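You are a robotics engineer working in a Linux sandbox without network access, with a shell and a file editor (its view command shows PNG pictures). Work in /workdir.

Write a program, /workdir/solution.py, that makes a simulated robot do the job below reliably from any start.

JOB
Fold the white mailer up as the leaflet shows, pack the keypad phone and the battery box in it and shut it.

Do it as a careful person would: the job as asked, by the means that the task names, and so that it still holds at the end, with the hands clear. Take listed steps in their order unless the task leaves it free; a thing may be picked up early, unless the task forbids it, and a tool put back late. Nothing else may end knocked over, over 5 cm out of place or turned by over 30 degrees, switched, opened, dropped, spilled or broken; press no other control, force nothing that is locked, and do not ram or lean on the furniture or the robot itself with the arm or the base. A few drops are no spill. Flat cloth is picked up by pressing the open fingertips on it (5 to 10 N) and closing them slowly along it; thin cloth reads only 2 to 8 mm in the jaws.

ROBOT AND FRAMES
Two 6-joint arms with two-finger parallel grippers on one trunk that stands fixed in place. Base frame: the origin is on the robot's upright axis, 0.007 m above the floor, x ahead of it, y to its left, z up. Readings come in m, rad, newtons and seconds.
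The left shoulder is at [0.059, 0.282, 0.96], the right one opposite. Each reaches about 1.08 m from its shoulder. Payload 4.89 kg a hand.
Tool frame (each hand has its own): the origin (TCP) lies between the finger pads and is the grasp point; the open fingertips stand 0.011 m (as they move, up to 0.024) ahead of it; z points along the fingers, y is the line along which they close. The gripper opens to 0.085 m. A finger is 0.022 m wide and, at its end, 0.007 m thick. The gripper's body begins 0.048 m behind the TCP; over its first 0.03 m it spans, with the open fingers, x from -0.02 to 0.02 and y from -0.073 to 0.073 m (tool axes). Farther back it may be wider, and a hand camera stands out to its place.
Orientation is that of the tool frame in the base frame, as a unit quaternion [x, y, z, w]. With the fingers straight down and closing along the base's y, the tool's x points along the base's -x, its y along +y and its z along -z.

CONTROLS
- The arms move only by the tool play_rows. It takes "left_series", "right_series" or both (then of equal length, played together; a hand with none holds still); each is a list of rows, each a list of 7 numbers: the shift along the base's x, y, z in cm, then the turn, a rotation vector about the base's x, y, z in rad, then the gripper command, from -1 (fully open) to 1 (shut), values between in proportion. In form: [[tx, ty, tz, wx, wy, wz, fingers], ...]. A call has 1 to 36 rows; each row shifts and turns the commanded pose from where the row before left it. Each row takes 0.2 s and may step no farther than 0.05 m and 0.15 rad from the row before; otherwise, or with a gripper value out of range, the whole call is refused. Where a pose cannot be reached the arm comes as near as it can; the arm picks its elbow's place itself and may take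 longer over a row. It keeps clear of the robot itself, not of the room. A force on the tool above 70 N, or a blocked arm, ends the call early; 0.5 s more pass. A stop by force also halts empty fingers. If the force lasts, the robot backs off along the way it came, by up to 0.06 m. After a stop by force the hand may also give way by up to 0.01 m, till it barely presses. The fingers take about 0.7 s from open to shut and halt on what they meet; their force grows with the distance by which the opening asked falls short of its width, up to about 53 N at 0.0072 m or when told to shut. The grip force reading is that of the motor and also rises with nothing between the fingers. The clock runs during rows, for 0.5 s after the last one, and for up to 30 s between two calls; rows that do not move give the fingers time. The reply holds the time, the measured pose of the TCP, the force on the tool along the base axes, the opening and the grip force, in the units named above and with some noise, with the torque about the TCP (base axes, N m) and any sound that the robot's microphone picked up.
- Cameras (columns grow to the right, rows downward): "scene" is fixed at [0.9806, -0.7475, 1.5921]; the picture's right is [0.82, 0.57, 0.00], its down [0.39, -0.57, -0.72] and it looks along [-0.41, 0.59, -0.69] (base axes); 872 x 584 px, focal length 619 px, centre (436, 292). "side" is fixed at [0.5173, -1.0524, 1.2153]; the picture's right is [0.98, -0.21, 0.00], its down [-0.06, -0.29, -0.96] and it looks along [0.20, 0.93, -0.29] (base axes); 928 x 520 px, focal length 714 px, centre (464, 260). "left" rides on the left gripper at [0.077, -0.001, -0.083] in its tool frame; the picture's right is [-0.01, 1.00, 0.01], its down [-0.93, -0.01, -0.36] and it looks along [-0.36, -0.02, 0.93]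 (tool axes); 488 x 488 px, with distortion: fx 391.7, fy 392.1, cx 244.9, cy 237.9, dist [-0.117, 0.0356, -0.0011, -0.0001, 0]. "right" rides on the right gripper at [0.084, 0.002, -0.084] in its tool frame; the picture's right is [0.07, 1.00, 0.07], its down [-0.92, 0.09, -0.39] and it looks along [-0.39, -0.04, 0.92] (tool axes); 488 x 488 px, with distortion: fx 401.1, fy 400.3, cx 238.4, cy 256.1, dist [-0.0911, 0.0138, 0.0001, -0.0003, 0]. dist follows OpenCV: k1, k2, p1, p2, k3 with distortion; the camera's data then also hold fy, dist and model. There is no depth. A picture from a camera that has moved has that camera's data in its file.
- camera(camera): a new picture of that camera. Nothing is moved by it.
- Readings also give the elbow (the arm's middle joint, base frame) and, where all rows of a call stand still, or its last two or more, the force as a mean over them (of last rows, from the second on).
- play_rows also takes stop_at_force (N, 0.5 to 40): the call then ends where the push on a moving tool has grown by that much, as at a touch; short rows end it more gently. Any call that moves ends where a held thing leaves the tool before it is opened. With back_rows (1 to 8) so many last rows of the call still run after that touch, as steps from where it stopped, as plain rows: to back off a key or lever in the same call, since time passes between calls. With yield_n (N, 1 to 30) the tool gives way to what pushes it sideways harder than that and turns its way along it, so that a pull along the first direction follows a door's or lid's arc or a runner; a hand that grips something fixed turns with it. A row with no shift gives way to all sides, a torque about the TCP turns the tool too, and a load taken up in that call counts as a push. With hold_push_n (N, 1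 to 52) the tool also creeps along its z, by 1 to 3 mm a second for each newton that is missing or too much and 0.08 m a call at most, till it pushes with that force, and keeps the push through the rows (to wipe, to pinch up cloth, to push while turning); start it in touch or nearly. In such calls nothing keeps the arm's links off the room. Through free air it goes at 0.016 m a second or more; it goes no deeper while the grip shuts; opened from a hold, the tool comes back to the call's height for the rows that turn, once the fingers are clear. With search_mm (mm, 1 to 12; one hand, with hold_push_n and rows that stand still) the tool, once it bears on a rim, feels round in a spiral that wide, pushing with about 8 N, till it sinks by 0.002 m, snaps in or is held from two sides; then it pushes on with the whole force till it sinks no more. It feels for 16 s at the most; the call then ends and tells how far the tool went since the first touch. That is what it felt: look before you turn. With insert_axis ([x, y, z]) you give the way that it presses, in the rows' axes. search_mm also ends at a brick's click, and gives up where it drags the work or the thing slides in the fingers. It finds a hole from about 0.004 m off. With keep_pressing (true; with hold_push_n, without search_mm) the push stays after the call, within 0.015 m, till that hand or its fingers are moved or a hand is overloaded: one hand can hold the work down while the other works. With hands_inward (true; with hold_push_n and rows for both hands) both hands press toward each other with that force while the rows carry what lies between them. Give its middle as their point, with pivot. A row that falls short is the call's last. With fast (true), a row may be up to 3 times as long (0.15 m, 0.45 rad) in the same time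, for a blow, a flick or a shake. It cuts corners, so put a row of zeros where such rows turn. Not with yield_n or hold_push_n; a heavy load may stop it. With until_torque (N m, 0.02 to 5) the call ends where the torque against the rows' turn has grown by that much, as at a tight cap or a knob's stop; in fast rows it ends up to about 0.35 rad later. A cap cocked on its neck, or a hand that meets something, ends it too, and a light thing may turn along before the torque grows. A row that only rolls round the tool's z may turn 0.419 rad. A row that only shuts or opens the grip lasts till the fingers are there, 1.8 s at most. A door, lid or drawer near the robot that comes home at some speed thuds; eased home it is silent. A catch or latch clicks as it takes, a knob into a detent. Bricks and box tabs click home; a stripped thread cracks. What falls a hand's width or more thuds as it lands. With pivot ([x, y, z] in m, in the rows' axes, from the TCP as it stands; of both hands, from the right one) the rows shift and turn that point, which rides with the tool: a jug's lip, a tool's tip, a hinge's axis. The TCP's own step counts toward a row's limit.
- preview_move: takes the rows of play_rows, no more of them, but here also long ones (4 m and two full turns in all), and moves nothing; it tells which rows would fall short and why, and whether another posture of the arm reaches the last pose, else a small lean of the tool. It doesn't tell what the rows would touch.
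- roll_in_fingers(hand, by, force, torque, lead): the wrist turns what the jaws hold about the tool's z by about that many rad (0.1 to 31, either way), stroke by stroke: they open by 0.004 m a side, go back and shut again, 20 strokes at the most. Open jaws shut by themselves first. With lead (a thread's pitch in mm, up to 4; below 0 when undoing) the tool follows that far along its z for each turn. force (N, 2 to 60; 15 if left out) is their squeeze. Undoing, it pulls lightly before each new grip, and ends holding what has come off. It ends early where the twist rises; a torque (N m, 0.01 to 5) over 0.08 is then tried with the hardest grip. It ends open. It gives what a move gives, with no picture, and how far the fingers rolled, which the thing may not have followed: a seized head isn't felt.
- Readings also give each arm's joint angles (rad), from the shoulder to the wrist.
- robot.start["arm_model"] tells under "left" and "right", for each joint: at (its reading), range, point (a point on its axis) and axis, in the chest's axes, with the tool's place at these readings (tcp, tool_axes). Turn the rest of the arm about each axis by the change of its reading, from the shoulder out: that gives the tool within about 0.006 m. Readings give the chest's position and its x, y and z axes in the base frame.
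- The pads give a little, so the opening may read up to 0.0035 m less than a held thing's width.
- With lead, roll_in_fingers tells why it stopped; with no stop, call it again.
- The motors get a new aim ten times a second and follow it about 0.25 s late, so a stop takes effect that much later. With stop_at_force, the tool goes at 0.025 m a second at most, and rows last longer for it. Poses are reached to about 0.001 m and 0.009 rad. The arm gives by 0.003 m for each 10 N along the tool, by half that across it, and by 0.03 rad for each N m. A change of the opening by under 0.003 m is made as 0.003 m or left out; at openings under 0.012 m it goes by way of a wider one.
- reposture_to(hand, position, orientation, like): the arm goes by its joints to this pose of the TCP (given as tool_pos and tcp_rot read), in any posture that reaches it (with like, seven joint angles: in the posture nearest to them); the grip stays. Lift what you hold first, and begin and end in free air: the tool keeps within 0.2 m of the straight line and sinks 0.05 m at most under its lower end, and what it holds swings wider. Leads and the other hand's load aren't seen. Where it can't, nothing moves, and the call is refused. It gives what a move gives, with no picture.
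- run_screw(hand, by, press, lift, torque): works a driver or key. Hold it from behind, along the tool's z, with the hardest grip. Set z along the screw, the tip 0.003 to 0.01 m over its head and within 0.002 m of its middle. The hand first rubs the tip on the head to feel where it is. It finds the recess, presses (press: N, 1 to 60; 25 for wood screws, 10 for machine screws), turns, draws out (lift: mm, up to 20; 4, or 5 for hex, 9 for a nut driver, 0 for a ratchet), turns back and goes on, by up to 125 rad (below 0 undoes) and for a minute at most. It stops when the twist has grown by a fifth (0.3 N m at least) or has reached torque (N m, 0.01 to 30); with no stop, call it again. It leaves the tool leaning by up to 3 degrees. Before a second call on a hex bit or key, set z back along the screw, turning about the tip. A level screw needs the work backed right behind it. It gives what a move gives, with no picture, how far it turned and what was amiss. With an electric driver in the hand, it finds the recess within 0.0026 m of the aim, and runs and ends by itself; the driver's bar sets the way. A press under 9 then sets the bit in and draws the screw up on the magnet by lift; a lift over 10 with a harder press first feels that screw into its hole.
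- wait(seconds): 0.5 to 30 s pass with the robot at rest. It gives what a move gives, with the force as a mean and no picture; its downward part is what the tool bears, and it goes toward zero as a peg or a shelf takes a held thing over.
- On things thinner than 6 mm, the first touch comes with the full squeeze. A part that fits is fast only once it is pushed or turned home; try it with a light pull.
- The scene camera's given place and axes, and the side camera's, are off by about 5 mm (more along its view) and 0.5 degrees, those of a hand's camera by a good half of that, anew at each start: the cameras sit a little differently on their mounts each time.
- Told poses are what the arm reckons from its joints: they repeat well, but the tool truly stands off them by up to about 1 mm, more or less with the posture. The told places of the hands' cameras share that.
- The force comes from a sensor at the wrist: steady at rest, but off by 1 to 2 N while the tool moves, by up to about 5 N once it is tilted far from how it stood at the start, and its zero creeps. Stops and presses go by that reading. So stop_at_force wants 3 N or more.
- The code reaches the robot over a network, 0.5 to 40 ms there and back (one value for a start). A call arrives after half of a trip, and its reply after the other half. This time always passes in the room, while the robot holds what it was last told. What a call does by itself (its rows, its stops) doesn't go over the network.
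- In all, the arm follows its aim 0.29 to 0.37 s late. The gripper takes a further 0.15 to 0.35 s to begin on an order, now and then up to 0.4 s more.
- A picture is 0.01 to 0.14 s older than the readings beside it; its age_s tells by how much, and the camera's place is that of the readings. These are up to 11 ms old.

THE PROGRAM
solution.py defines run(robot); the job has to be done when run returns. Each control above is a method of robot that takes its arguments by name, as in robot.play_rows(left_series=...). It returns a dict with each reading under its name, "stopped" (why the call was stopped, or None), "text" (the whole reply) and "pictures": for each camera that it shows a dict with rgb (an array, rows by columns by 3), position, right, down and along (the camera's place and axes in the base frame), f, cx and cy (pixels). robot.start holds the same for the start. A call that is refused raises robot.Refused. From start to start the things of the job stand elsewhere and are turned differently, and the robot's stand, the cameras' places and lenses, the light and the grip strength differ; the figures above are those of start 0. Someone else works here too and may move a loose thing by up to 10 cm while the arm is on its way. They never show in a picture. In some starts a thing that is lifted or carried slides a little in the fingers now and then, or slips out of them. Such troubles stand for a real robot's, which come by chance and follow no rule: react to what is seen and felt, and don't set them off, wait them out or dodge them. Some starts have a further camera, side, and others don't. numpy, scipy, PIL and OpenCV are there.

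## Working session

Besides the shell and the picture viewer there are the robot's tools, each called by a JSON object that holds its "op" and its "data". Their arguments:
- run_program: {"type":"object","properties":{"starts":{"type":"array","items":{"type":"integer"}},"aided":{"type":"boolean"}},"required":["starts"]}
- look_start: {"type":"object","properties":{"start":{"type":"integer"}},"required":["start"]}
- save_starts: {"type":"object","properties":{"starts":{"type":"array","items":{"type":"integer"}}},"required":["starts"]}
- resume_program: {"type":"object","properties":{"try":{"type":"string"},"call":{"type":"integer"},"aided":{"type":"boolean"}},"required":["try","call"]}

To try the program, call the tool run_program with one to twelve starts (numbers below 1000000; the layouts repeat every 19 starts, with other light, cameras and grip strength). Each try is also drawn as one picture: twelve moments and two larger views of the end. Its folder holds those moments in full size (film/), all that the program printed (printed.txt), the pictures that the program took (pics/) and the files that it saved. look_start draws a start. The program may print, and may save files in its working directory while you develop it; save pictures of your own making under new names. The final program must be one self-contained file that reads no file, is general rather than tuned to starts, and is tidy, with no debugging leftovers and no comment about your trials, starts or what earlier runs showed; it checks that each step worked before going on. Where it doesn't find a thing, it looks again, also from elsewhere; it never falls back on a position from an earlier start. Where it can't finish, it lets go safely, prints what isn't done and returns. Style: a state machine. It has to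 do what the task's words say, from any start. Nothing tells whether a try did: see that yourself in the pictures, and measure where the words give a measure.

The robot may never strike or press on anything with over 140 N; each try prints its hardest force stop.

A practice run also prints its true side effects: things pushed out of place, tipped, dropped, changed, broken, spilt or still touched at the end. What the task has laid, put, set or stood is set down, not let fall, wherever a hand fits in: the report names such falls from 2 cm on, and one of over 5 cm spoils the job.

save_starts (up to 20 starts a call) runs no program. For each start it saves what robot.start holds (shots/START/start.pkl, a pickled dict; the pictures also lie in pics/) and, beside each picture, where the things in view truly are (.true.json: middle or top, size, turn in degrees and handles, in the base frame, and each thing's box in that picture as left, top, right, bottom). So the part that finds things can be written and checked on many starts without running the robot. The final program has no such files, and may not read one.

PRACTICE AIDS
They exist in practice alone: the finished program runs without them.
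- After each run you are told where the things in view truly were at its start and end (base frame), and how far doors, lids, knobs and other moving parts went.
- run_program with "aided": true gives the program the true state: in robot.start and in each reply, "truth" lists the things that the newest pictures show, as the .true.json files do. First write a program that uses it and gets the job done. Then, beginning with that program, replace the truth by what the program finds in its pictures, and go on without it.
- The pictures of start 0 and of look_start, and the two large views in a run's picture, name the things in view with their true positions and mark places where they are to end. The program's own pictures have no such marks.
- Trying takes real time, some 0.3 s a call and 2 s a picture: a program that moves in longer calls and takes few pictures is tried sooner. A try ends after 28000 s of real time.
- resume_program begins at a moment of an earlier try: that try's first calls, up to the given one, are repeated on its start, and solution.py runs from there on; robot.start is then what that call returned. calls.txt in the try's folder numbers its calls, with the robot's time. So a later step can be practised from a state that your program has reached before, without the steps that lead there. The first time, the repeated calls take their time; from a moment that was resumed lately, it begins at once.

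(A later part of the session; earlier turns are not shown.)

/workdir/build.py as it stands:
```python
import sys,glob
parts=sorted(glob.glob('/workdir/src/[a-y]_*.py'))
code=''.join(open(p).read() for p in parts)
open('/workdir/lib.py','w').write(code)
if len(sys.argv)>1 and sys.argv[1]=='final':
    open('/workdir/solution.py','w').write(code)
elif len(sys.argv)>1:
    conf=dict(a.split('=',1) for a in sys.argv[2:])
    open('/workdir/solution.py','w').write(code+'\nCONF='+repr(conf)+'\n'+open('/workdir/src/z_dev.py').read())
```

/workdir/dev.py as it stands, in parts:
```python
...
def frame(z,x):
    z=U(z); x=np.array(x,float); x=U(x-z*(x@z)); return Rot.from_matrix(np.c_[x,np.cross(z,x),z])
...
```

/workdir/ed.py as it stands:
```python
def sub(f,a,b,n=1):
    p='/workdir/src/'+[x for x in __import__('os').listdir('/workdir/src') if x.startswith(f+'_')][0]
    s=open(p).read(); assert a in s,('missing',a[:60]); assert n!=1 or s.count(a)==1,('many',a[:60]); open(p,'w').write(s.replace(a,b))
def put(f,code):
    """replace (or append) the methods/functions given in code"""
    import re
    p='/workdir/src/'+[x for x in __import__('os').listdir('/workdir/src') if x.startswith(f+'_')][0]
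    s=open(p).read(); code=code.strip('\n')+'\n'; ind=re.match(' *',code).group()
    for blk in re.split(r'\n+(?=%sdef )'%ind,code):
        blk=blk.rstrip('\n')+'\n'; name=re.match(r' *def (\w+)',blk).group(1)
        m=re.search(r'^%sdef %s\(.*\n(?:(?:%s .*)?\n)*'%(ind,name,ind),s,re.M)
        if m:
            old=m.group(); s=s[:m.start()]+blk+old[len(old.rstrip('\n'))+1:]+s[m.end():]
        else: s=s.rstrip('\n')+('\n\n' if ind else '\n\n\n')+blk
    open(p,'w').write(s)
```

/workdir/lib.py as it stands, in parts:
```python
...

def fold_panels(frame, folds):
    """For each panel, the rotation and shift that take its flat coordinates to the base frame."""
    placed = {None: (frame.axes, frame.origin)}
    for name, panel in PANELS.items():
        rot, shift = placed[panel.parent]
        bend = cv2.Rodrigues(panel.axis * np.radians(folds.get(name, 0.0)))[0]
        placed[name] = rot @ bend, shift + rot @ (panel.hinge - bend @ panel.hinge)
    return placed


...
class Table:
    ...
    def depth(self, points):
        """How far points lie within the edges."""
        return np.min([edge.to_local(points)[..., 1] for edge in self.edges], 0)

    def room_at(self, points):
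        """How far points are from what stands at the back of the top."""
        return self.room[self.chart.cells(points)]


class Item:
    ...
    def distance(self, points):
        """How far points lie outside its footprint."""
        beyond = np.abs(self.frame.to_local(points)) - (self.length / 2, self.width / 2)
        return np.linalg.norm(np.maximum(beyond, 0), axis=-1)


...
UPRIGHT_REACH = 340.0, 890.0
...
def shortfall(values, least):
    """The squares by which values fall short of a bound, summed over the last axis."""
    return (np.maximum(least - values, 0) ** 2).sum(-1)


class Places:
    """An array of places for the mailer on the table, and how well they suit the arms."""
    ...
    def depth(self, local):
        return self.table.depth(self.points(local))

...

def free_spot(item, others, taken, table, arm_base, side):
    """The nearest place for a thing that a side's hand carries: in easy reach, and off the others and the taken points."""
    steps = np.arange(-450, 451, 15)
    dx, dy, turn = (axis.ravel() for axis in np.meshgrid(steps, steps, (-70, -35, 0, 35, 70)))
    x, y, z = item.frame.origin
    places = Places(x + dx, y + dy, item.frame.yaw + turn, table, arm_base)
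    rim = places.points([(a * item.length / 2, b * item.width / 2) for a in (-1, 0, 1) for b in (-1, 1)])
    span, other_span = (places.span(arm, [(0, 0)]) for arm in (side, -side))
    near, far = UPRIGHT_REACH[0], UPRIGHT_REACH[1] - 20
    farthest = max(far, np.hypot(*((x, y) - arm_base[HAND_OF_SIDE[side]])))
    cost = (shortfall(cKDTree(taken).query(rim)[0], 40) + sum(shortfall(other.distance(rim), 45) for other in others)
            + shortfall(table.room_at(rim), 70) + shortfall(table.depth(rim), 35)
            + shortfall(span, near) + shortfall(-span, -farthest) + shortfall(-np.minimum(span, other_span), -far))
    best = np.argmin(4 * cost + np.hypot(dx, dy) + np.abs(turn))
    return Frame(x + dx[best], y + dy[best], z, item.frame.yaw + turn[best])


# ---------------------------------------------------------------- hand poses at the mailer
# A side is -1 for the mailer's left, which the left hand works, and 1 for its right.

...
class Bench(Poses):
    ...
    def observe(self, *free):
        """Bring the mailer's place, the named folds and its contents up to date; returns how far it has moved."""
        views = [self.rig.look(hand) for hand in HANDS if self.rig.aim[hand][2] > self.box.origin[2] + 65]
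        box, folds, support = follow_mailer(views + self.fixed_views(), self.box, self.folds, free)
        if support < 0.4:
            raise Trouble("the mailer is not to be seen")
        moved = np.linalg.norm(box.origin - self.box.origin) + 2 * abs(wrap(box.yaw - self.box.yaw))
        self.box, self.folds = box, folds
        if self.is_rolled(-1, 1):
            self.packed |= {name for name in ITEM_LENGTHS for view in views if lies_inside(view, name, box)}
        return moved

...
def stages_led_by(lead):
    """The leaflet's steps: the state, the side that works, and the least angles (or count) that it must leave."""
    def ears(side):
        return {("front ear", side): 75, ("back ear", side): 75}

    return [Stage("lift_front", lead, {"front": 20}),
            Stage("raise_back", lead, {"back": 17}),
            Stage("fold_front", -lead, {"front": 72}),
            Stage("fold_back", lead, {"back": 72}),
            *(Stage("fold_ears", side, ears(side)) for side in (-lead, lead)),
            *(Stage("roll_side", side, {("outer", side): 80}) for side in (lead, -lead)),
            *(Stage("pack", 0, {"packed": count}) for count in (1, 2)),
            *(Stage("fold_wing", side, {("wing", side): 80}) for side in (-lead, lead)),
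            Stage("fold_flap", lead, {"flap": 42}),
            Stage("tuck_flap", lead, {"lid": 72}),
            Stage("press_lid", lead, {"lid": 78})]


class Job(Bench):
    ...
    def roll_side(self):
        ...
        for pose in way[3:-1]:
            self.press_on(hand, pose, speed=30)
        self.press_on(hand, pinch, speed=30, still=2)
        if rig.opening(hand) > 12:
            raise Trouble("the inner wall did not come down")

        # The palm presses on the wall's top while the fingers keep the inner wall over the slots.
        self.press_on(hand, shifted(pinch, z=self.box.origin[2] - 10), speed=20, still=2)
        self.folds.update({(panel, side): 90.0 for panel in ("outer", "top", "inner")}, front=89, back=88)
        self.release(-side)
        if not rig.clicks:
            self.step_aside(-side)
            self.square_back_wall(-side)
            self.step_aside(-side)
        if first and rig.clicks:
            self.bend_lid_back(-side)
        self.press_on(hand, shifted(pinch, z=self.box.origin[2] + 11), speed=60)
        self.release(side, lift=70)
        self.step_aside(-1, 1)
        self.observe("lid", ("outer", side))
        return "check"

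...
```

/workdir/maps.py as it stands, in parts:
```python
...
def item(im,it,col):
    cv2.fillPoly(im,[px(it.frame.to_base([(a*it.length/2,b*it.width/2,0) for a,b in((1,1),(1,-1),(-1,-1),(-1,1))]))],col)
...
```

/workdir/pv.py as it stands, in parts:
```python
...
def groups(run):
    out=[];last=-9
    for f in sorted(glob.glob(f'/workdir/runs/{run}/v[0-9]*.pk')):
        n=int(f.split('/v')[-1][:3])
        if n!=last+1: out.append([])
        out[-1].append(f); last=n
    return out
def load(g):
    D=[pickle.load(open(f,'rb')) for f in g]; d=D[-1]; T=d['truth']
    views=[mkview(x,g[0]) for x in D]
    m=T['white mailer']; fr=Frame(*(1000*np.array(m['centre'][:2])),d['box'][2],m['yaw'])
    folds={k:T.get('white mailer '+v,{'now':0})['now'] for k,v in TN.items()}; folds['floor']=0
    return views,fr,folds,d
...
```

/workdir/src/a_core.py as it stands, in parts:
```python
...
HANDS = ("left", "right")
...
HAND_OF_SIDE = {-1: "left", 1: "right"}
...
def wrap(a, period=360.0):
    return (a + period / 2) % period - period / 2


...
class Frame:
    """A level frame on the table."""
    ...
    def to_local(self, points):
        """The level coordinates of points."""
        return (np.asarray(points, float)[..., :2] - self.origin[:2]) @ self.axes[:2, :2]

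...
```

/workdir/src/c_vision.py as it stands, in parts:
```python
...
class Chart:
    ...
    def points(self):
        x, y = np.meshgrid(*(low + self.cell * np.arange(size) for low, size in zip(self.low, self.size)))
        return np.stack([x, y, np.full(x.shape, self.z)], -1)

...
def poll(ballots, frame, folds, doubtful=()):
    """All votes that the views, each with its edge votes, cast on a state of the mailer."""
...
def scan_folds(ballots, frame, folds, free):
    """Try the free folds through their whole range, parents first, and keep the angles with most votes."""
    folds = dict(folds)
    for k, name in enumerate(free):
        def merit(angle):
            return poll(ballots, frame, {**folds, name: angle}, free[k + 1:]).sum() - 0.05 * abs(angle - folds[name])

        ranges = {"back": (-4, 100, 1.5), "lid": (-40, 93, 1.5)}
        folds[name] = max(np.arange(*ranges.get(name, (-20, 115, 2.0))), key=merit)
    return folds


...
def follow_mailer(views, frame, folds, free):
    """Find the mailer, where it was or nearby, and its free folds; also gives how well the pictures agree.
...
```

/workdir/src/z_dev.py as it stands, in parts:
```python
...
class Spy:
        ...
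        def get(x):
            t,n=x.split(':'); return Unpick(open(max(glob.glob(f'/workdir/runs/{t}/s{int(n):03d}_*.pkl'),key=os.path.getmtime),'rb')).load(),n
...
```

View /workdir/v/o.png

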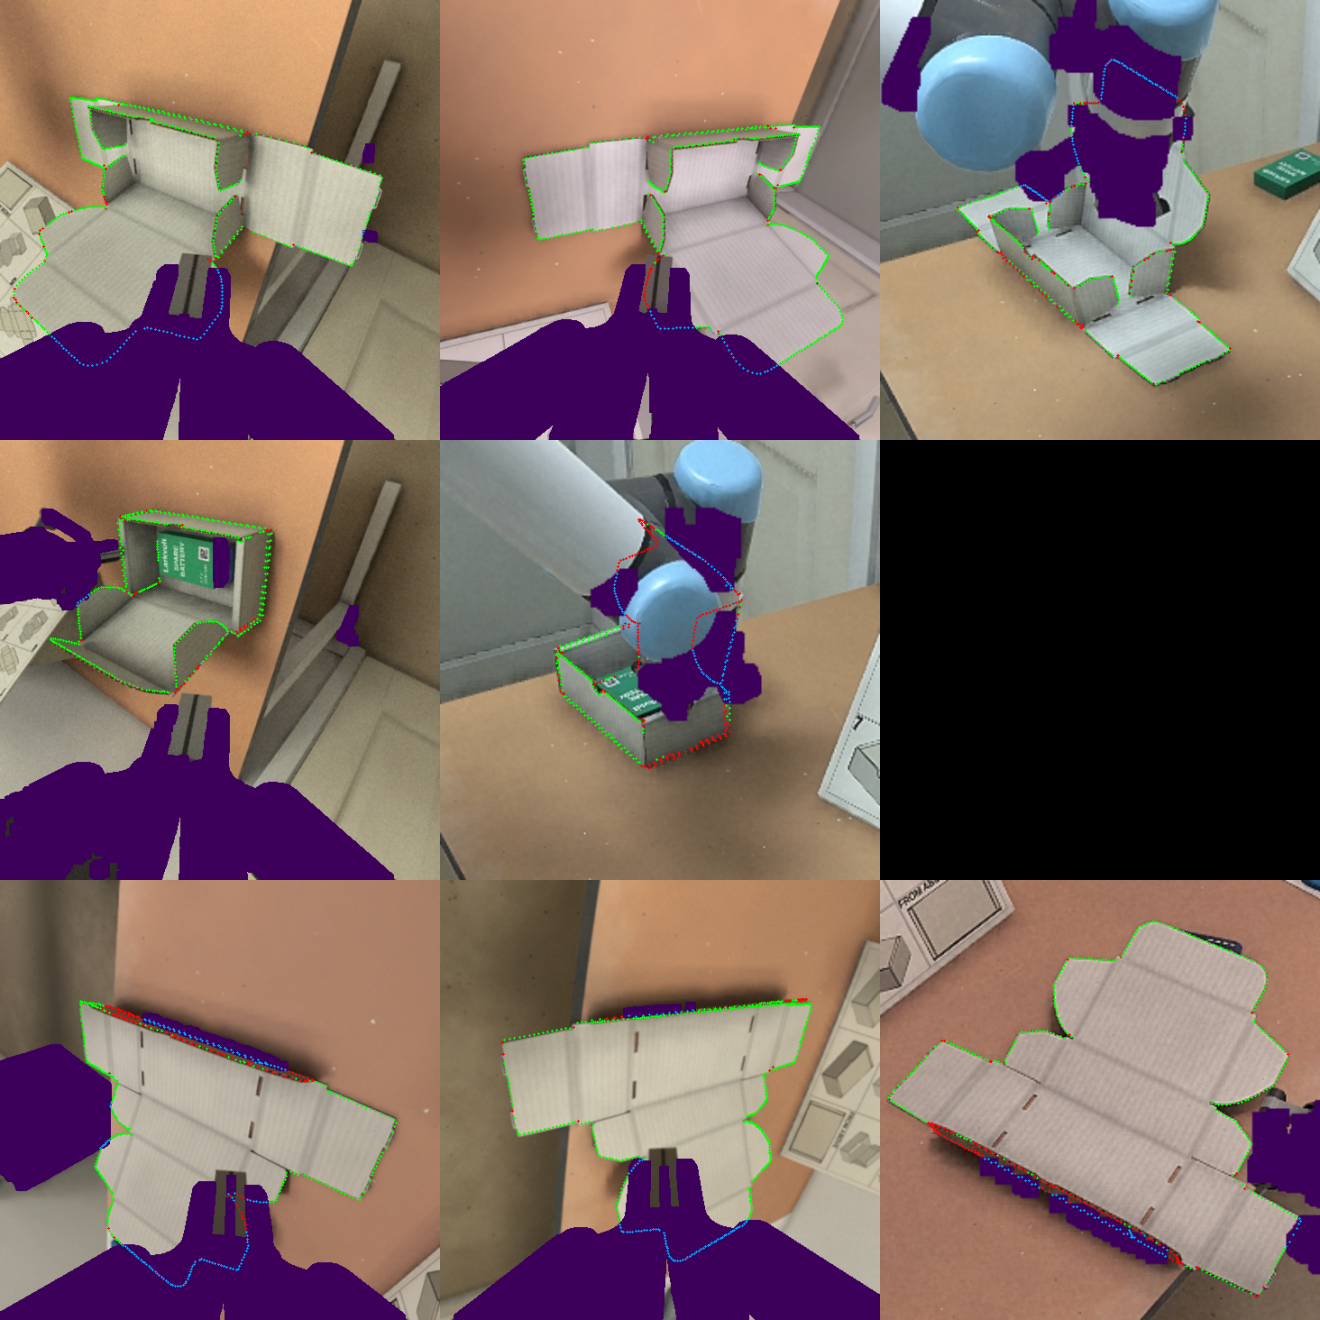

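```bash
cd /workdir && cat > t_obs.py <<'E'
from pv import *
import time,lib
EARS=[(w+' ear',s) for w in('front','back') for s in(-1,1)]
FREE={'lift_front':['front'],'raise_back':['front','back'],'fold_front':['front'],'fold_back':['front','back'],'fold_ears':['front','back']+EARS,'roll_side':['lid',('outer',-1),('outer',1)],'pack':['lid'],'fold_wing':['lid',('wing',-1),('wing',1)],'fold_flap':['lid','flap'],'tuck_flap':['lid','flap'],'press_lid':['lid']}
def nm(k): return k if isinstance(k,str) else k[0][:7]+'-+'[k[1]>0]
def bad(p,f,tf,folds,free,lim=5):
    e=np.hypot(*tf.to_local(p.origin)); y=wrap(p.yaw-tf.yaw)
    return (f'pos{e:.1f}/{y:.1f} ' if e>2.5 or abs(y)>1 else '')+' '.join(f"{nm(k)}:{f[k]:.0f}/{folds[k]:.0f}" for k in free if abs(f[k]-folds[k])>lim)
def hoped(f):
    if f['front']<10: return {'front':30}
    if f['back']<10: return {'back':26}
    if f['front']<50: return {'front':84}
    if f['back']<50: return {'back':83}
    if any(f[k]<50 for k in EARS): return {k:93 for k in EARS}
    for s in(-1,1):
        if f['outer',s]<50: return {('outer',s):90,('top',s):90,('inner',s):90}
    if min(f['wing',s] for s in(-1,1))<50: return {('wing',s):93 for s in(-1,1)}
    if f['flap']<30: return {'flap':54}
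    return {'lid':88,'flap':90} if f['lid']<50 else {'lid':-18,'flap':54}
rng=np.random.default_rng(0)
for run in sys.argv[1:]:
  for g in groups(run):
    try: views,tf,folds,d=load(g)
    except KeyError: continue
    if views[-1].name in HANDS or d['state'] not in [*FREE,'recover']: continue
    free=FREE.get(d['state']) or (['floor','front','back'] if folds['back']<45 else ['lid'])
    if int(g[0][-14:].split('/v')[1][:3])%2: views=[v for v in views if v.name!='side']
    fr=Frame(*d['box']); t=time.time(); p,f,s1=follow_mailer(views,fr,d['folds'],free); t=time.time()-t
    out=f"{run[-2:]} {g[0].split('/v')[-1][:3]} {d['state']} {''.join(v.name[0] for v in views)} {s1:.2f} {t:.0f}s {bad(p,f,tf,folds,free)} tilt{d['truth']['white mailer']['tilt']}".replace(' tilt0','')
    h=hoped(folds); fr2=[k for k in h if k[0] not in('top','inner')]; p,f2,s2=follow_mailer(views,fr,{**f,**h},fr2); out+=f" |hope {s2:.2f} {bad(p,f2,tf,folds,fr2,8)}"
    m=Frame(*(fr.origin+np.r_[rng.uniform(-70,70,2)*rng.choice([.2,1]),0]),fr.yaw+rng.uniform(-20,20)); p,f,s3=follow_mailer(views,m,d['folds'],free)
    print(out,f"|moved {s3:.2f} {bad(p,f,tf,folds,free,8)}",flush=True)
E
export OMP_NUM_THREADS=1 OPENBLAS_NUM_THREADS=1; (timeout 560 python3 t_obs.py 052_start3 052_start16 > /tmp/o1 2>&1 &  timeout 560 python3 t_obs.py 052_start1 > /tmp/o2 2>&1; wait); cat /tmp/o1 /tmp/o2
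```

```text
t3 103 lift_front lrs 0.98 1s  |hope 0.98  |moved 0.98 
t3 117 lift_front lrs 0.98 1s  |hope 0.98  |moved 0.98 
t3 132 raise_back rss 0.95 2s  |hope 0.95  |moved 0.95 
t3 140 fold_front rss 0.90 1s  |hope 0.90  |moved 0.90 
t3 156 fold_back lrss 0.91 2s  |hope 0.94  |moved 0.91 
t3 175 fold_ears lrs 0.94 3s  |hope 0.94  |moved 0.94 
t3 194 fold_ears lrss 0.93 4s  |hope 0.89  |moved 0.93 
t3 223 roll_side lrs 0.92 2s  |hope 0.89 outer+:99/1 |moved 0.92 
t3 247 roll_side lrs 0.91 2s  |hope 0.91  |moved 0.91 
t3 264 pack lss 0.84 1s  |hope 0.84  |moved 0.84 
t3 272 pack lrss 0.90 2s  |hope 0.90  |moved 0.90 
t3 288 pack lss 0.87 2s  |hope 0.87  |moved 0.87 
t3 296 pack lrss 0.89 2s  |hope 0.88  |moved 0.89 
t3 306 recover lrss 0.90 2s  |hope 0.90  |moved 0.90 
t3 317 recover lrs 0.93 1s  |hope 0.93  |moved 0.93 
t3 331 fold_wing lrs 0.91 2s lid:-9/-15 |hope 0.91  |moved 0.91 
t3 345 fold_wing lrs 0.91 2s lid:-9/-15 |hope 0.91  |moved 0.91 
t3 362 fold_flap lss 0.83 2s lid:-12/-18 |hope 0.83  |moved 0.82 
t3 380 tuck_flap lrss 0.86 2s flap:105/92 |hope 0.86 flap:105/92 |moved 0.85 flap:105/92
t3 388 press_lid lrss 0.85 2s  |hope 0.86 flap:104/88 |moved 0.85 
16 067 lift_front lrs 0.99 1s  |hope 0.99  |moved 0.99 
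16 081 lift_front lrs 0.98 1s  |hope 0.98  |moved 0.98 
16 096 raise_back lss 0.96 2s  |hope 0.96  |moved 0.96 
16 105 recover lrs 0.87 2s  |hope 0.87  |moved 0.87 
16 110 recover lrss 0.91 2s  |hope 0.91  |moved 0.91 
16 115 recover lrs 0.89 2s  |hope 0.88  |moved 0.89 
16 120 recover lrss 0.91 2s  |hope 0.91  |moved 0.91 
t1 069 lift_front lrs 0.99 1s  |hope 0.99  |moved 0.99 
t1 083 lift_front lrs 0.99 1s  |hope 0.99  |moved 0.99 
t1 098 raise_back lss 0.97 2s  |hope 0.97  |moved 0.97 
t1 106 fold_front lss 0.93 1s  |hope 0.93  |moved 0.89 
t1 122 fold_back lrss 0.88 2s  |hope 0.94  |moved 0.89 
t1 141 fold_ears lrs 0.93 3s  |hope 0.93  |moved 0.93 
t1 160 fold_ears lrss 0.94 4s  |hope 0.90  |moved 0.94 
t1 189 roll_side lrs 0.89 2s  |hope 0.85 outer-:103/0 |moved 0.89 
t1 212 roll_side lrss 0.89 3s  |hope 0.89  |moved 0.89 
t1 229 pack rs 0.84 1s  |hope 0.84  |moved 0.84 
t1 237 pack lrs 0.87 1s  |hope 0.88  |moved 0.87 
t1 253 pack ls 0.80 3s  |hope 0.80  |moved 0.80 
t1 261 pack lrs 0.87 1s  |hope 0.87  |moved 0.87 
t1 275 fold_wing lrs 0.88 2s  |hope 0.88  |moved 0.88 
t1 289 fold_wing lrs 0.88 2s  |hope 0.88  |moved 0.88 
t1 306 fold_flap rss 0.89 2s  |hope 0.89  |moved 0.89 
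t1 326 tuck_flap lrss 0.89 2s flap:105/91 |hope 0.89 flap:105/91 |moved 0.87 flap:105/91
t1 334 press_lid lrss 0.89 2s  |hope 0.89 flap:104/88 |moved 0.88 
```

```bash
cd /workdir && cat > /tmp/e.py <<'E'
import sys; sys.path.insert(0,'/workdir')
from ed import *
sub('h','self.observe("lid", ("outer", side))','self.observe("lid", ("outer", side), ("inner", side))')
sub('h','{("outer", side): 80})','{("outer", side): 80, ("inner", side): 60})')
sub('h','front=89, back=88)','front=90, back=90)')
sub('g','if support < 0.4:','if support < 0.62:')
E
python3 /tmp/e.py; python3 build.py; sed -i "s/('outer',-1),('outer',1)\]/('outer',-1),('outer',1),('inner',-1),('inner',1)]/; s/k\[0\] not in('top','inner')/k[0]!='top'/" t_obs.py
export OMP_NUM_THREADS=1 OPENBLAS_NUM_THREADS=1; (timeout 570 python3 t_obs.py 051_start3 047_start5 > /tmp/o1 2>&1 &  timeout 570 python3 t_obs.py 052_start4 051_start4 > /tmp/o2 2>&1; wait); cat /tmp/o1 /tmp/o2 | wc -l; cat /tmp/o1 /tmp/o2 | grep ":\|pos\|0\.[0-7][0-9] "; grep -h "obs.*[lr]o=" -B12 runs/052_start[134]/log.txt | grep -o " [FB]=[0-9]*" | tr -d '\n'
```

```text
44
t3 228 fold_back lrss 0.39 5s pos2.8/-0.1 front:44/84 back:-0/24 tilt23 |hope 0.47 pos87.4/-1.3 back:3/24 |moved 0.55 pos80.8/-1.5 front:63/84 back:52/24
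t3 233 recover lrs 0.95 9s pos3.6/-0.1 floor:-23/0 tilt23 |hope 0.95 pos3.6/-0.0  |moved 0.95 pos3.6/-0.1 floor:-23/0
t3 249 fold_back lrs 0.59 4s pos25.8/-0.0 front:61/84 back:47/23 tilt23 |hope 0.60 pos25.8/-0.1 back:47/23 |moved 0.37 pos88.0/4.5 front:102/84 back:50/23
t3 254 recover lrss 0.91 11s pos9.2/-0.7 floor:-25/0 tilt23 |hope 0.92 pos8.8/-0.5  |moved 0.91 pos9.0/-0.7 floor:-25/0
t3 270 fold_back lrss 0.43 5s pos90.8/2.5 front:40/84 back:4/23 tilt23 |hope 0.47 pos92.3/-0.8 back:3/23 |moved 0.45 pos27.4/-2.3 front:62/84 back:96/23
t3 275 recover lrs 0.90 8s floor:-21/0 front:41/84 tilt23 |hope 0.89 pos2.7/-0.5  |moved 0.91 pos2.6/-0.4 floor:-22/0 front:41/84
t3 291 fold_back lrs 0.40 3s pos2.6/-0.3 front:19/84 back:0/23 tilt23 |hope 0.45 pos104.2/-0.8 back:1/23 |moved 0.37 pos86.6/4.5 front:109/84 back:5/23
t3 296 recover lrss 0.85 11s pos11.1/-0.7 floor:-26/0 tilt23 |hope 0.87 pos10.0/-0.1  |moved 0.85 pos11.1/-0.7 floor:-26/0
t3 312 fold_back lrss 0.43 5s pos91.4/2.0 front:40/84 back:4/24 tilt24 |hope 0.47 pos92.8/-1.1 back:2/24 |moved 0.34 pos87.0/4.4 front:50/84 back:5/24
t4 159 fold_ears lrs 0.85 3s  |hope 0.80 inner-:88/-0 |moved 0.85 
t4 188 roll_side lrss 0.90 4s inner+:97/90 |hope 0.87 outer-:100/1 inner-:97/-0 |moved 0.90 
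t4 211 roll_side lrs 0.91 3s inner-:60/87 inner+:62/90 |hope 0.91  |moved 0.91 inner-:60/87 inner+:60/90
t4 354 tuck_flap lrss 0.94 2s flap:106/93 |hope 0.94 flap:106/93 |moved 0.94 flap:106/93
t4 362 press_lid lrss 0.95 2s  |hope 0.96 flap:102/88 |moved 0.95 
t4 155 fold_ears lrs 0.72 7s  |hope 0.72  |moved 0.72 
t4 174 fold_ears lrss 0.80 9s  |hope 0.76 inner-:88/0 |moved 0.80 
t4 201 recover lrs 0.26 4s pos72.2/-0.1 lid:89/-0 tilt71 |hope 0.31 pos72.3/0.4 outer-:81/1 inner-:104/0 |moved 0.26 pos72.3/-0.0 lid:89/-0
t4 206 recover lrss 0.26 5s pos72.7/-0.5 lid:89/-0 tilt71 |hope 0.27 pos71.6/0.2 outer-:98/1 inner-:64/0 |moved 0.23 pos71.7/0.8 lid:89/-0
t4 211 recover lrs 0.26 4s pos71.5/-0.3 lid:89/-0 tilt71 |hope 0.30 pos71.9/0.2 outer-:93/1 inner-:66/0 |moved 0.27 pos71.2/0.7 lid:88/-0
 F=91 B=81 F=90 B=82 B=84 B=87 B=84 B=87 B=88 F=90 F=90 B=89 F=91 B=80 F=90 B=82 B=82 B=87 B=88 B=84 B=87 F=90 F=91 F=90 B=89 F=91 B=81 F=90 B=82 B=83 B=88 B=84 B=87 B=88 B=89
```

```bash
cd /workdir && cat > /tmp/e.py <<'E'
import sys; sys.path.insert(0,'/workdir')
from ed import *
sub('h','self.observe("lid", ("outer", side), ("inner", side))','self.observe("lid", ("outer", side))')
sub('h','{("outer", side): 80, ("inner", side): 60})','{("outer", side): 80})')
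sub('h','''self.folds.update({(panel, side): 90.0 for panel in ("outer", "top", "inner")}, front=90, back=90)''','''self.folds.update(folded(("outer", side), 90), front=90, back=90)''')
sub('c','{**folds, name: angle}, free[k + 1:]).sum() - 0.05 * abs(angle - folds[name])','{**folds, **folded(name, angle)}, free[k + 1:]).sum() - 0.05 * abs(angle - folds[name])')
sub('c','''            return poll(ballots, frame, {**folds, **folded(name, angle)}, free[k + 1:]).sum() - 0.05 * abs(angle - folds[name])''','''            votes = poll(ballots, frame, {**folds, **folded(name, angle)}, free[k + 1:])
            return votes.sum() - 0.05 * abs(angle - folds[name])''')
sub('c','folds[name] = max(np.arange(*ranges.get(name, (-20, 115, 2.0))), key=merit)','folds.update(folded(name, max(np.arange(*ranges.get(name, (-20, 115, 2.0))), key=merit)))')
sub('b','''def fold_panels(frame, folds):''','''def folded(name, angle):
    """The angles of a fold and of those that go with it: a side wall's three creases bend together."""
    if name[0] != "outer":
        return {name: angle}
    return {name: angle, **{(panel, name[1]): np.interp(angle, [0, 52, 80], [0, sprung, 90])
                            for panel, sprung in (("top", 33), ("inner", 70))}}


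def fold_panels(frame, folds):''')
E
python3 /tmp/e.py; python3 build.py; sed -i "s/,('inner',-1),('inner',1)\]/]/; s/k\[0\]!='top'/k[0] not in('top','inner')/; s/^    if views\[-1\].name in HANDS or/    if not any(x in d['state'] for x in __import__('os').environ.get('ST','').split(',')) or views[-1].name in HANDS or/" t_obs.py
export ST=roll OMP_NUM_THREADS=1 OPENBLAS_NUM_THREADS=1; (timeout 570 python3 t_obs.py 052_start3 052_start1 > /tmp/o1 2>&1 &  timeout 570 python3 t_obs.py 052_start4 > /tmp/o2 2>&1; wait); cat /tmp/o1 /tmp/o2; cat t_plan.py; cat lay.py | head -30; cat mk_lay.py
```

```text
t3 223 roll_side lrs 0.92 2s  |hope 0.92  |moved 0.92 
t3 247 roll_side lrs 0.91 2s  |hope 0.91  |moved 0.91 
t1 189 roll_side lrs 0.89 2s  |hope 0.89  |moved 0.89 
t1 212 roll_side lrss 0.89 3s  |hope 0.89  |moved 0.86 
t4 188 roll_side lrss 0.90 3s  |hope 0.90  |moved 0.90 
t4 211 roll_side lrs 0.89 2s  |hope 0.90  |moved 0.90 
from maps import *
import maps,time,glob,lib
class U(pickle.Unpickler):
    def persistent_load(s,n): return getattr(lib,n)
ims=[]
for i in sys.argv[1:] or range(19):
    if '_' in str(i):
        d=U(open(sorted(glob.glob(f'runs/{i}/s*_plan.pkl'))[0],'rb')).load(); i=int(i.split('start')[1])%19; L[i].update(box=d['box'],table=d['table'],items=d['items'])
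    i=int(i); l=L[i]; im,rig=base(i); t=time.time(); items=dict(l['items'])
    cl,legs=plan_slide(l['box'],l['table'],items,list(items),rig.arm_base); t=time.time()-t
    frames=[l['box']]+[f for _,fr in legs for f in fr]; g=frames[-1]
    for f in frames[::2]: blank(im,f,(0,200,255),6)
    blank(im,g,(255,0,0))
    for n in cl:
        it=items[n]; s=free_spot(it,[v for k,v in items.items() if k!=n],covered(ELBOW_ROOM,frames),l['table'],rig.arm_base,-1 if it.frame.origin[1]>0 else 1); items[n]=Item(s,it.length,it.width); item(im,items[n],(255,0,255))
    P=Places(*g.origin[:2],g.yaw,l['table'],rig.arm_base)
    print(i,cl,[('d' if c is None else 'c')+str(len(fr)) for c,fr in legs],g.origin[:2].round(),round(wrap(g.yaw)),'strain',[int(P.strain(s)) for s in(-1,1)],'far',[int(P.span(s,[(s*75,177)])[0]) for s in(-1,1)],'depth',int(P.depth([(93,-54),(26,-125)]).min()),f'{t:.1f}s')
    ims.append(im)
save(ims,min(5,len(ims)))
from vis import *
ims=[]
for i in range(19):
    c=load(f'shots/{i}/pics/000_scene.png')
    m=[t for t in json.load(open(f'shots/{i}/pics/000_scene.true.json'))['things'] if t['name']=='white mailer'][0]
    xr=(-0.8,1.0);yr=(0,1.4);res=0.005
    im=ortho(c,(0,0,m['foot_top_z'][0]),-np.pi/2,xr,yr,res).copy()
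    px=lambda x,y:(int((-y-xr[0])/res),int((yr[1]-x)/res))
    for s in(1,-1):
        cv2.circle(im,px(.06,.42*s),4,(255,0,0),-1); cv2.circle(im,px(.06,.42*s),int(.9/res),(255,0,0),1)
    cv2.putText(im,str(i),(5,20),0,0.7,(255,255,0),2)
    ims.append(im)
ims.append(ims[0]*0)
Image.fromarray(np.vstack([np.hstack(ims[k:k+5]) for k in range(0,20,5)])).save('v/o.png')
from lib import *
import pickle,json
out={}
for i in range(19):
    s=pickle.load(open(f'shots/{i}/start.pkl','rb'))
    V={c:View(c,s['pictures'][c],np.zeros(6)) for c in s['pictures']}
    f,sup=find_blank(V['scene'],(660,720,780))
    vs=[V['scene'],V['side']]
    f,_,sup=fit_mailer(vs,f,{},reaches=(25,16,8,4,2),height=True,mounts=[v.mount for v in vs])
    tb=Table(vs,f); T={}
    for c in V: T.update({t['name']:t for t in (lambda j:j if isinstance(j,list) else j['things'])(json.load(open(f'shots/{i}/pics/000_{c}.true.json')))})
    items={k:Item(Frame(*1000*np.array(T[n]['centre'][:2]),f.origin[2],T[n]['yaw']+90),1000*T[n]['size'][1],1000*T[n]['size'][0]) for k,n in(('phone','keypad phone'),('battery box','battery box'))}
    s['pictures']={c:None for c in s['pictures']}
    out[i]=dict(start=s,box=f,table=tb,items=items)
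    print(i,f"normal {tb.edges[0].yaw+90:.0f} dist {-tb.edges[0].to_local((0,0,0))[1]:.0f} z {f.origin[2]:.0f} chest {s['chest position'][2]} blank {f.origin[:2].round()} depth {tb.edges[0].to_local(f.origin)[1]:.0f} yaw {wrap(f.yaw-tb.edges[0].yaw):.0f}")
pickle.dump(out,open('lay.pkl','wb'))
print(s['arm_model']['left'])
```

```bash
cd /workdir && cat > /tmp/e.py <<'E'
import sys; sys.path.insert(0,'/workdir')
from ed import *
sub('e','shortfall(table.room_at(rim), 70) + shortfall','shortfall(table.room_at(rim), 70) + shortfall(table.room_at(rim), 170) / 40 + shortfall')
E
python3 /tmp/e.py; python3 build.py; python3 t_plan.py; python3 build.py dev
```

```text
0 ('battery box',) ['c10'] [617.  83.] -96 strain [162, 6] far [792, 833] depth 45 1.4s
1 () ['d4', 'c21'] [637. -89.] -83 strain [195, 38] far [851, 810] depth 76 1.2s
2 () ['c10'] [634.  40.] -97 strain [159, 2] far [825, 825] depth 48 1.1s
3 ('battery box',) ['c21', 'c24', 'c7'] [ 493. -410.] -66 strain [1209, 1365] far [891, 625] depth 72 1.2s
4 () ['c17', 'd3'] [633. 154.] -108 strain [577, 107] far [803, 847] depth 44 1.1s
5 ('phone',) ['d4', 'c21', 'c25', 'c3'] [ 576. -356.] -70 strain [836, 824] far [920, 710] depth 42 1.4s
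6 () ['c8'] [544.  12.] -80 strain [31, 188] far [712, 776] depth 69 1.2s
7 ('phone',) ['d3', 'c6', 'c20'] [625.  14.] -90 strain [156, 0] far [813, 823] depth 49 1.1s
8 ('phone',) ['c19', 'c23'] [585. -23.] -100 strain [164, 8] far [816, 745] depth 96 1.2s
9 () ['c5'] [616.  58.] -95 strain [157, 1] far [798, 823] depth 51 1.2s
10 () ['c19', 'd2', 'c15'] [628. 130.] -101 strain [542, 95] far [797, 851] depth 30 1.2s
11 () ['c13', 'c3'] [660.  65.] -92 strain [271, 117] far [830, 872] depth 45 1.1s
12 ('battery box',) ['c26'] [632. -42.] -85 strain [159, 3] far [830, 819] depth 51 1.2s
13 ('phone',) ['c21'] [557. -28.] -105 strain [198, 42] far [807, 703] depth 119 1.3s
14 ('phone',) ['c32'] [535.   4.] -101 strain [61, 52] far [763, 708] depth 116 1.2s
15 () ['c19', 'c16'] [600.  -5.] -90 strain [156, 0] far [798, 792] depth 52 1.3s
16 () ['c9'] [630. 218.] -110 strain [581, 286] far [785, 873] depth 55 1.1s
17 ('phone',) ['c28', 'c23'] [561.  -2.] -99 strain [162, 6] far [783, 735] depth 115 1.1s
18 () ['c28'] [619. 111.] -98 strain [180, 23] far [788, 844] depth 75 1.1s
```

View /workdir/v/o.png

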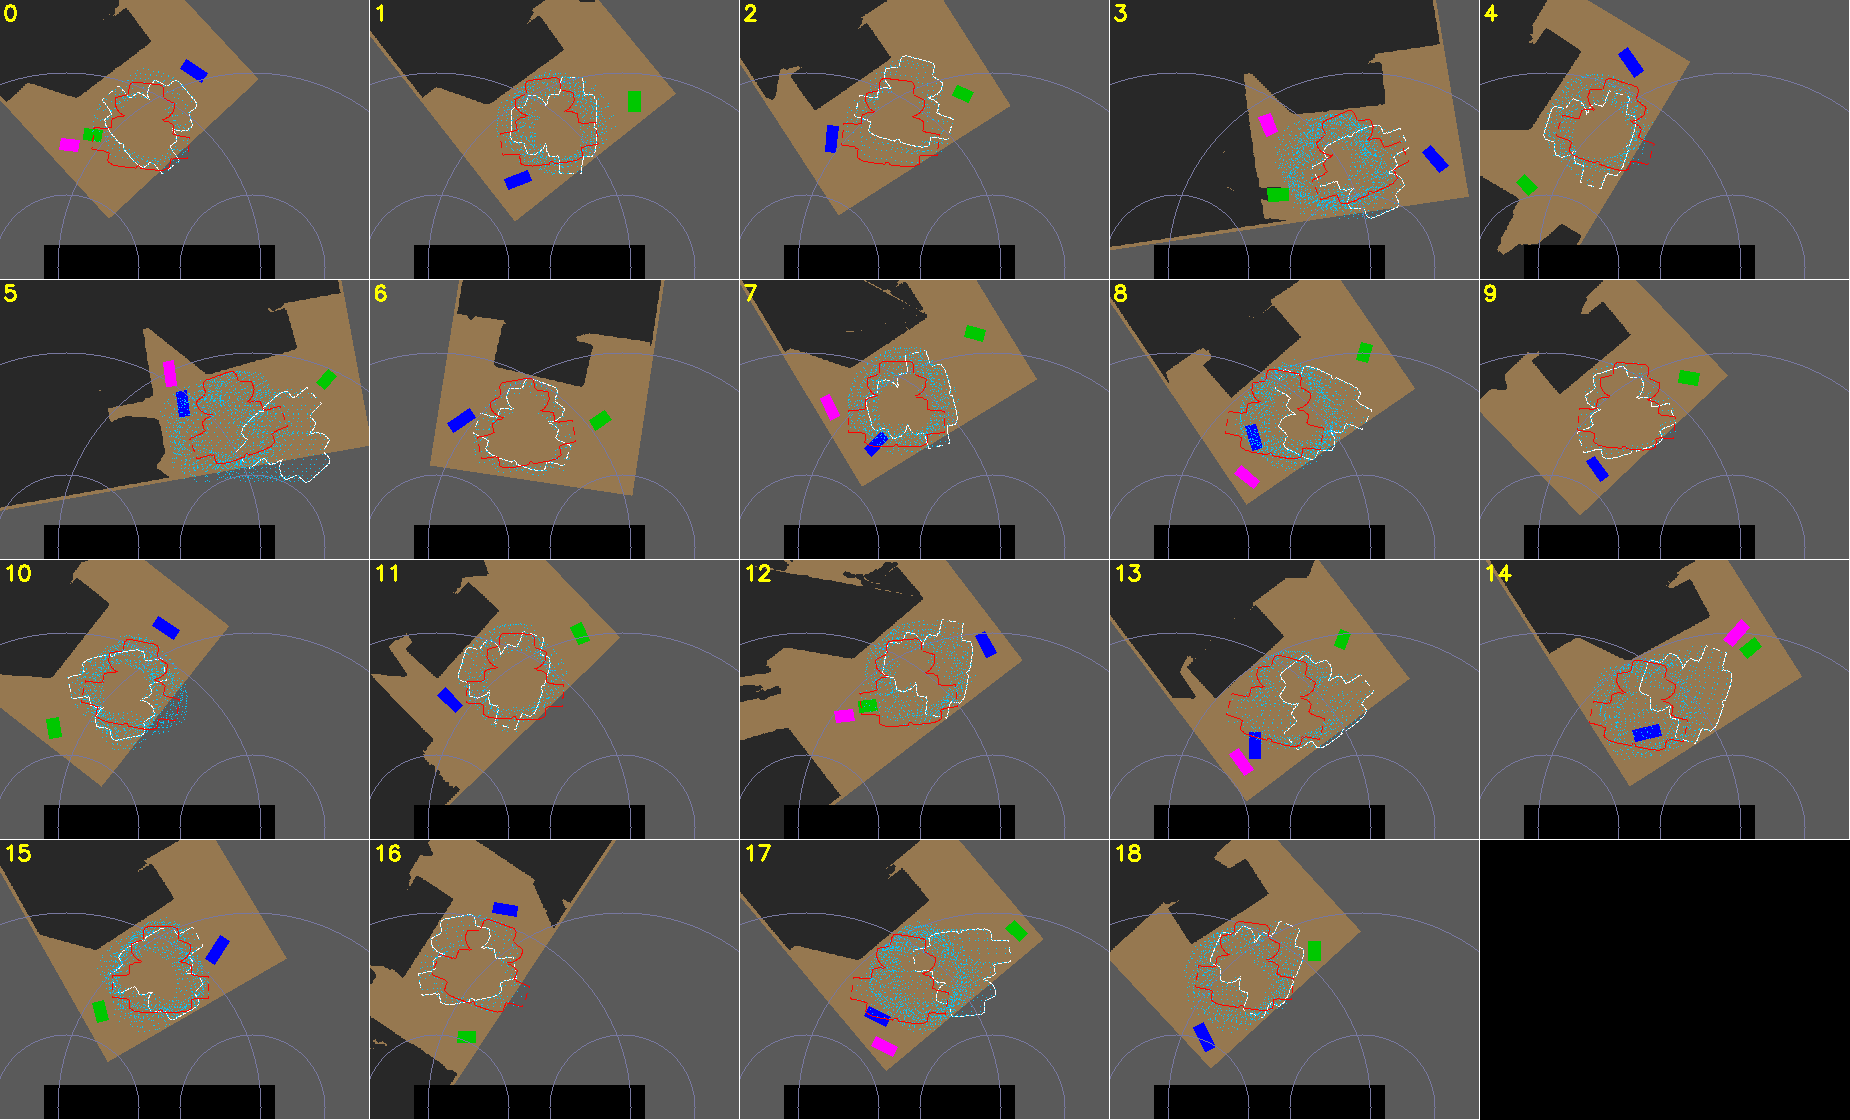

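```bash
cd /workdir && cat > /tmp/e.py <<'E'
import sys; sys.path.insert(0,'/workdir')
from ed import *
put('e','''
def free_spot(item, others, taken, table, arm_base, side):
    """The nearest place for a thing that a side's hand carries: in easy reach, and well clear of all else."""
    steps = np.arange(-900, 901, 18)
    dx, dy, turn = (axis.ravel() for axis in np.meshgrid(steps, steps, (-70, -35, 0, 35, 70)))
    x, y, z = item.frame.origin
    places = Places(x + dx, y + dy, item.frame.yaw + turn, table, arm_base)
    rim = places.points([(a * item.length / 2, b * item.width / 2) for a in (-1, 0, 1) for b in (-1, 1)])
    way = (x, y) + np.linspace(0, 1, 8)[:, None] * np.c_[dx, dy][:, None]
    crowding = (shortfall(cKDTree(taken).query(rim)[0], 40) + sum(shortfall(other.distance(rim), 45) for other in others)
                + shortfall(table.room_at(rim), 70) + shortfall(table.room_at(rim), 170) / 40
                + shortfall(table.room_at(way), 90) + shortfall(table.depth(rim), 35))
    span, other_span = (places.span(arm, [(0, 0)]) for arm in (side, -side))
    near, far = UPRIGHT_REACH[0], UPRIGHT_REACH[1] - 20
    farthest = max(far, np.hypot(*((x, y) - arm_base[HAND_OF_SIDE[side]])))
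    strain = shortfall(span, near) + shortfall(-span, -farthest) + shortfall(-np.minimum(span, other_span), -far)
    best = np.argmin(4 * (crowding + strain) + np.hypot(dx, dy) + np.abs(turn))
    return Frame(x + dx[best], y + dy[best], z, item.frame.yaw + turn[best])
''')
E
python3 /tmp/e.py; python3 build.py; sed -i 's/items\[n\]=Item(s,it.length,it.width);/print(it.frame.origin[:2].round(),"->",s.origin[:2].round(),l["table"].room_at(s.origin).round(),l["table"].depth(s.origin).round()); items[n]=Item(s,it.length,it.width);/' t_plan.py; python3 t_plan.py 0 3 5 7 8 12 13 14 17 | grep -e "->"; python3 build.py dev; cat sm
```

```text
[655. 300.] -> [619. 408.] 206.0 98.0
[386. -40.] -> [ 818. -724.] 202.0 99.0
[ 706. -107.] -> [ 652. -809.] 357.0 121.0
[525. 102.] -> [705. 318.] 182.0 64.0
[555.  69.] -> [375.  87.] 303.0 83.0
[605. 142.] -> [587. 250.] 234.0 312.0
[429.  64.] -> [357. 118.] 309.0 97.0
[483. -34.] -> [ 735. -538.] 322.0 102.0
[468.  98.] -> [342.  80.] 281.0 61.0
#!/bin/bash
# summary of the last n runs (or named ones)
if [[ "$1" == *_* ]]; then L=$(for x in "$@"; do ls -d /workdir/runs/$x; done); else L=$(ls -d /workdir/runs/*|tail -${1:-1}); fi
for d in $L; do echo; echo "#### $(basename $d)"; grep -v '^#\|^  items\|^== check\|^begin\|^== plan' $d/log.txt | cut -c1-200 | tr '\n' ' ' | sed 's/== /\n/g; s/> obs sup/|/g; s/  */ /g; s/ [0-9.]*s err//g'; done
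```

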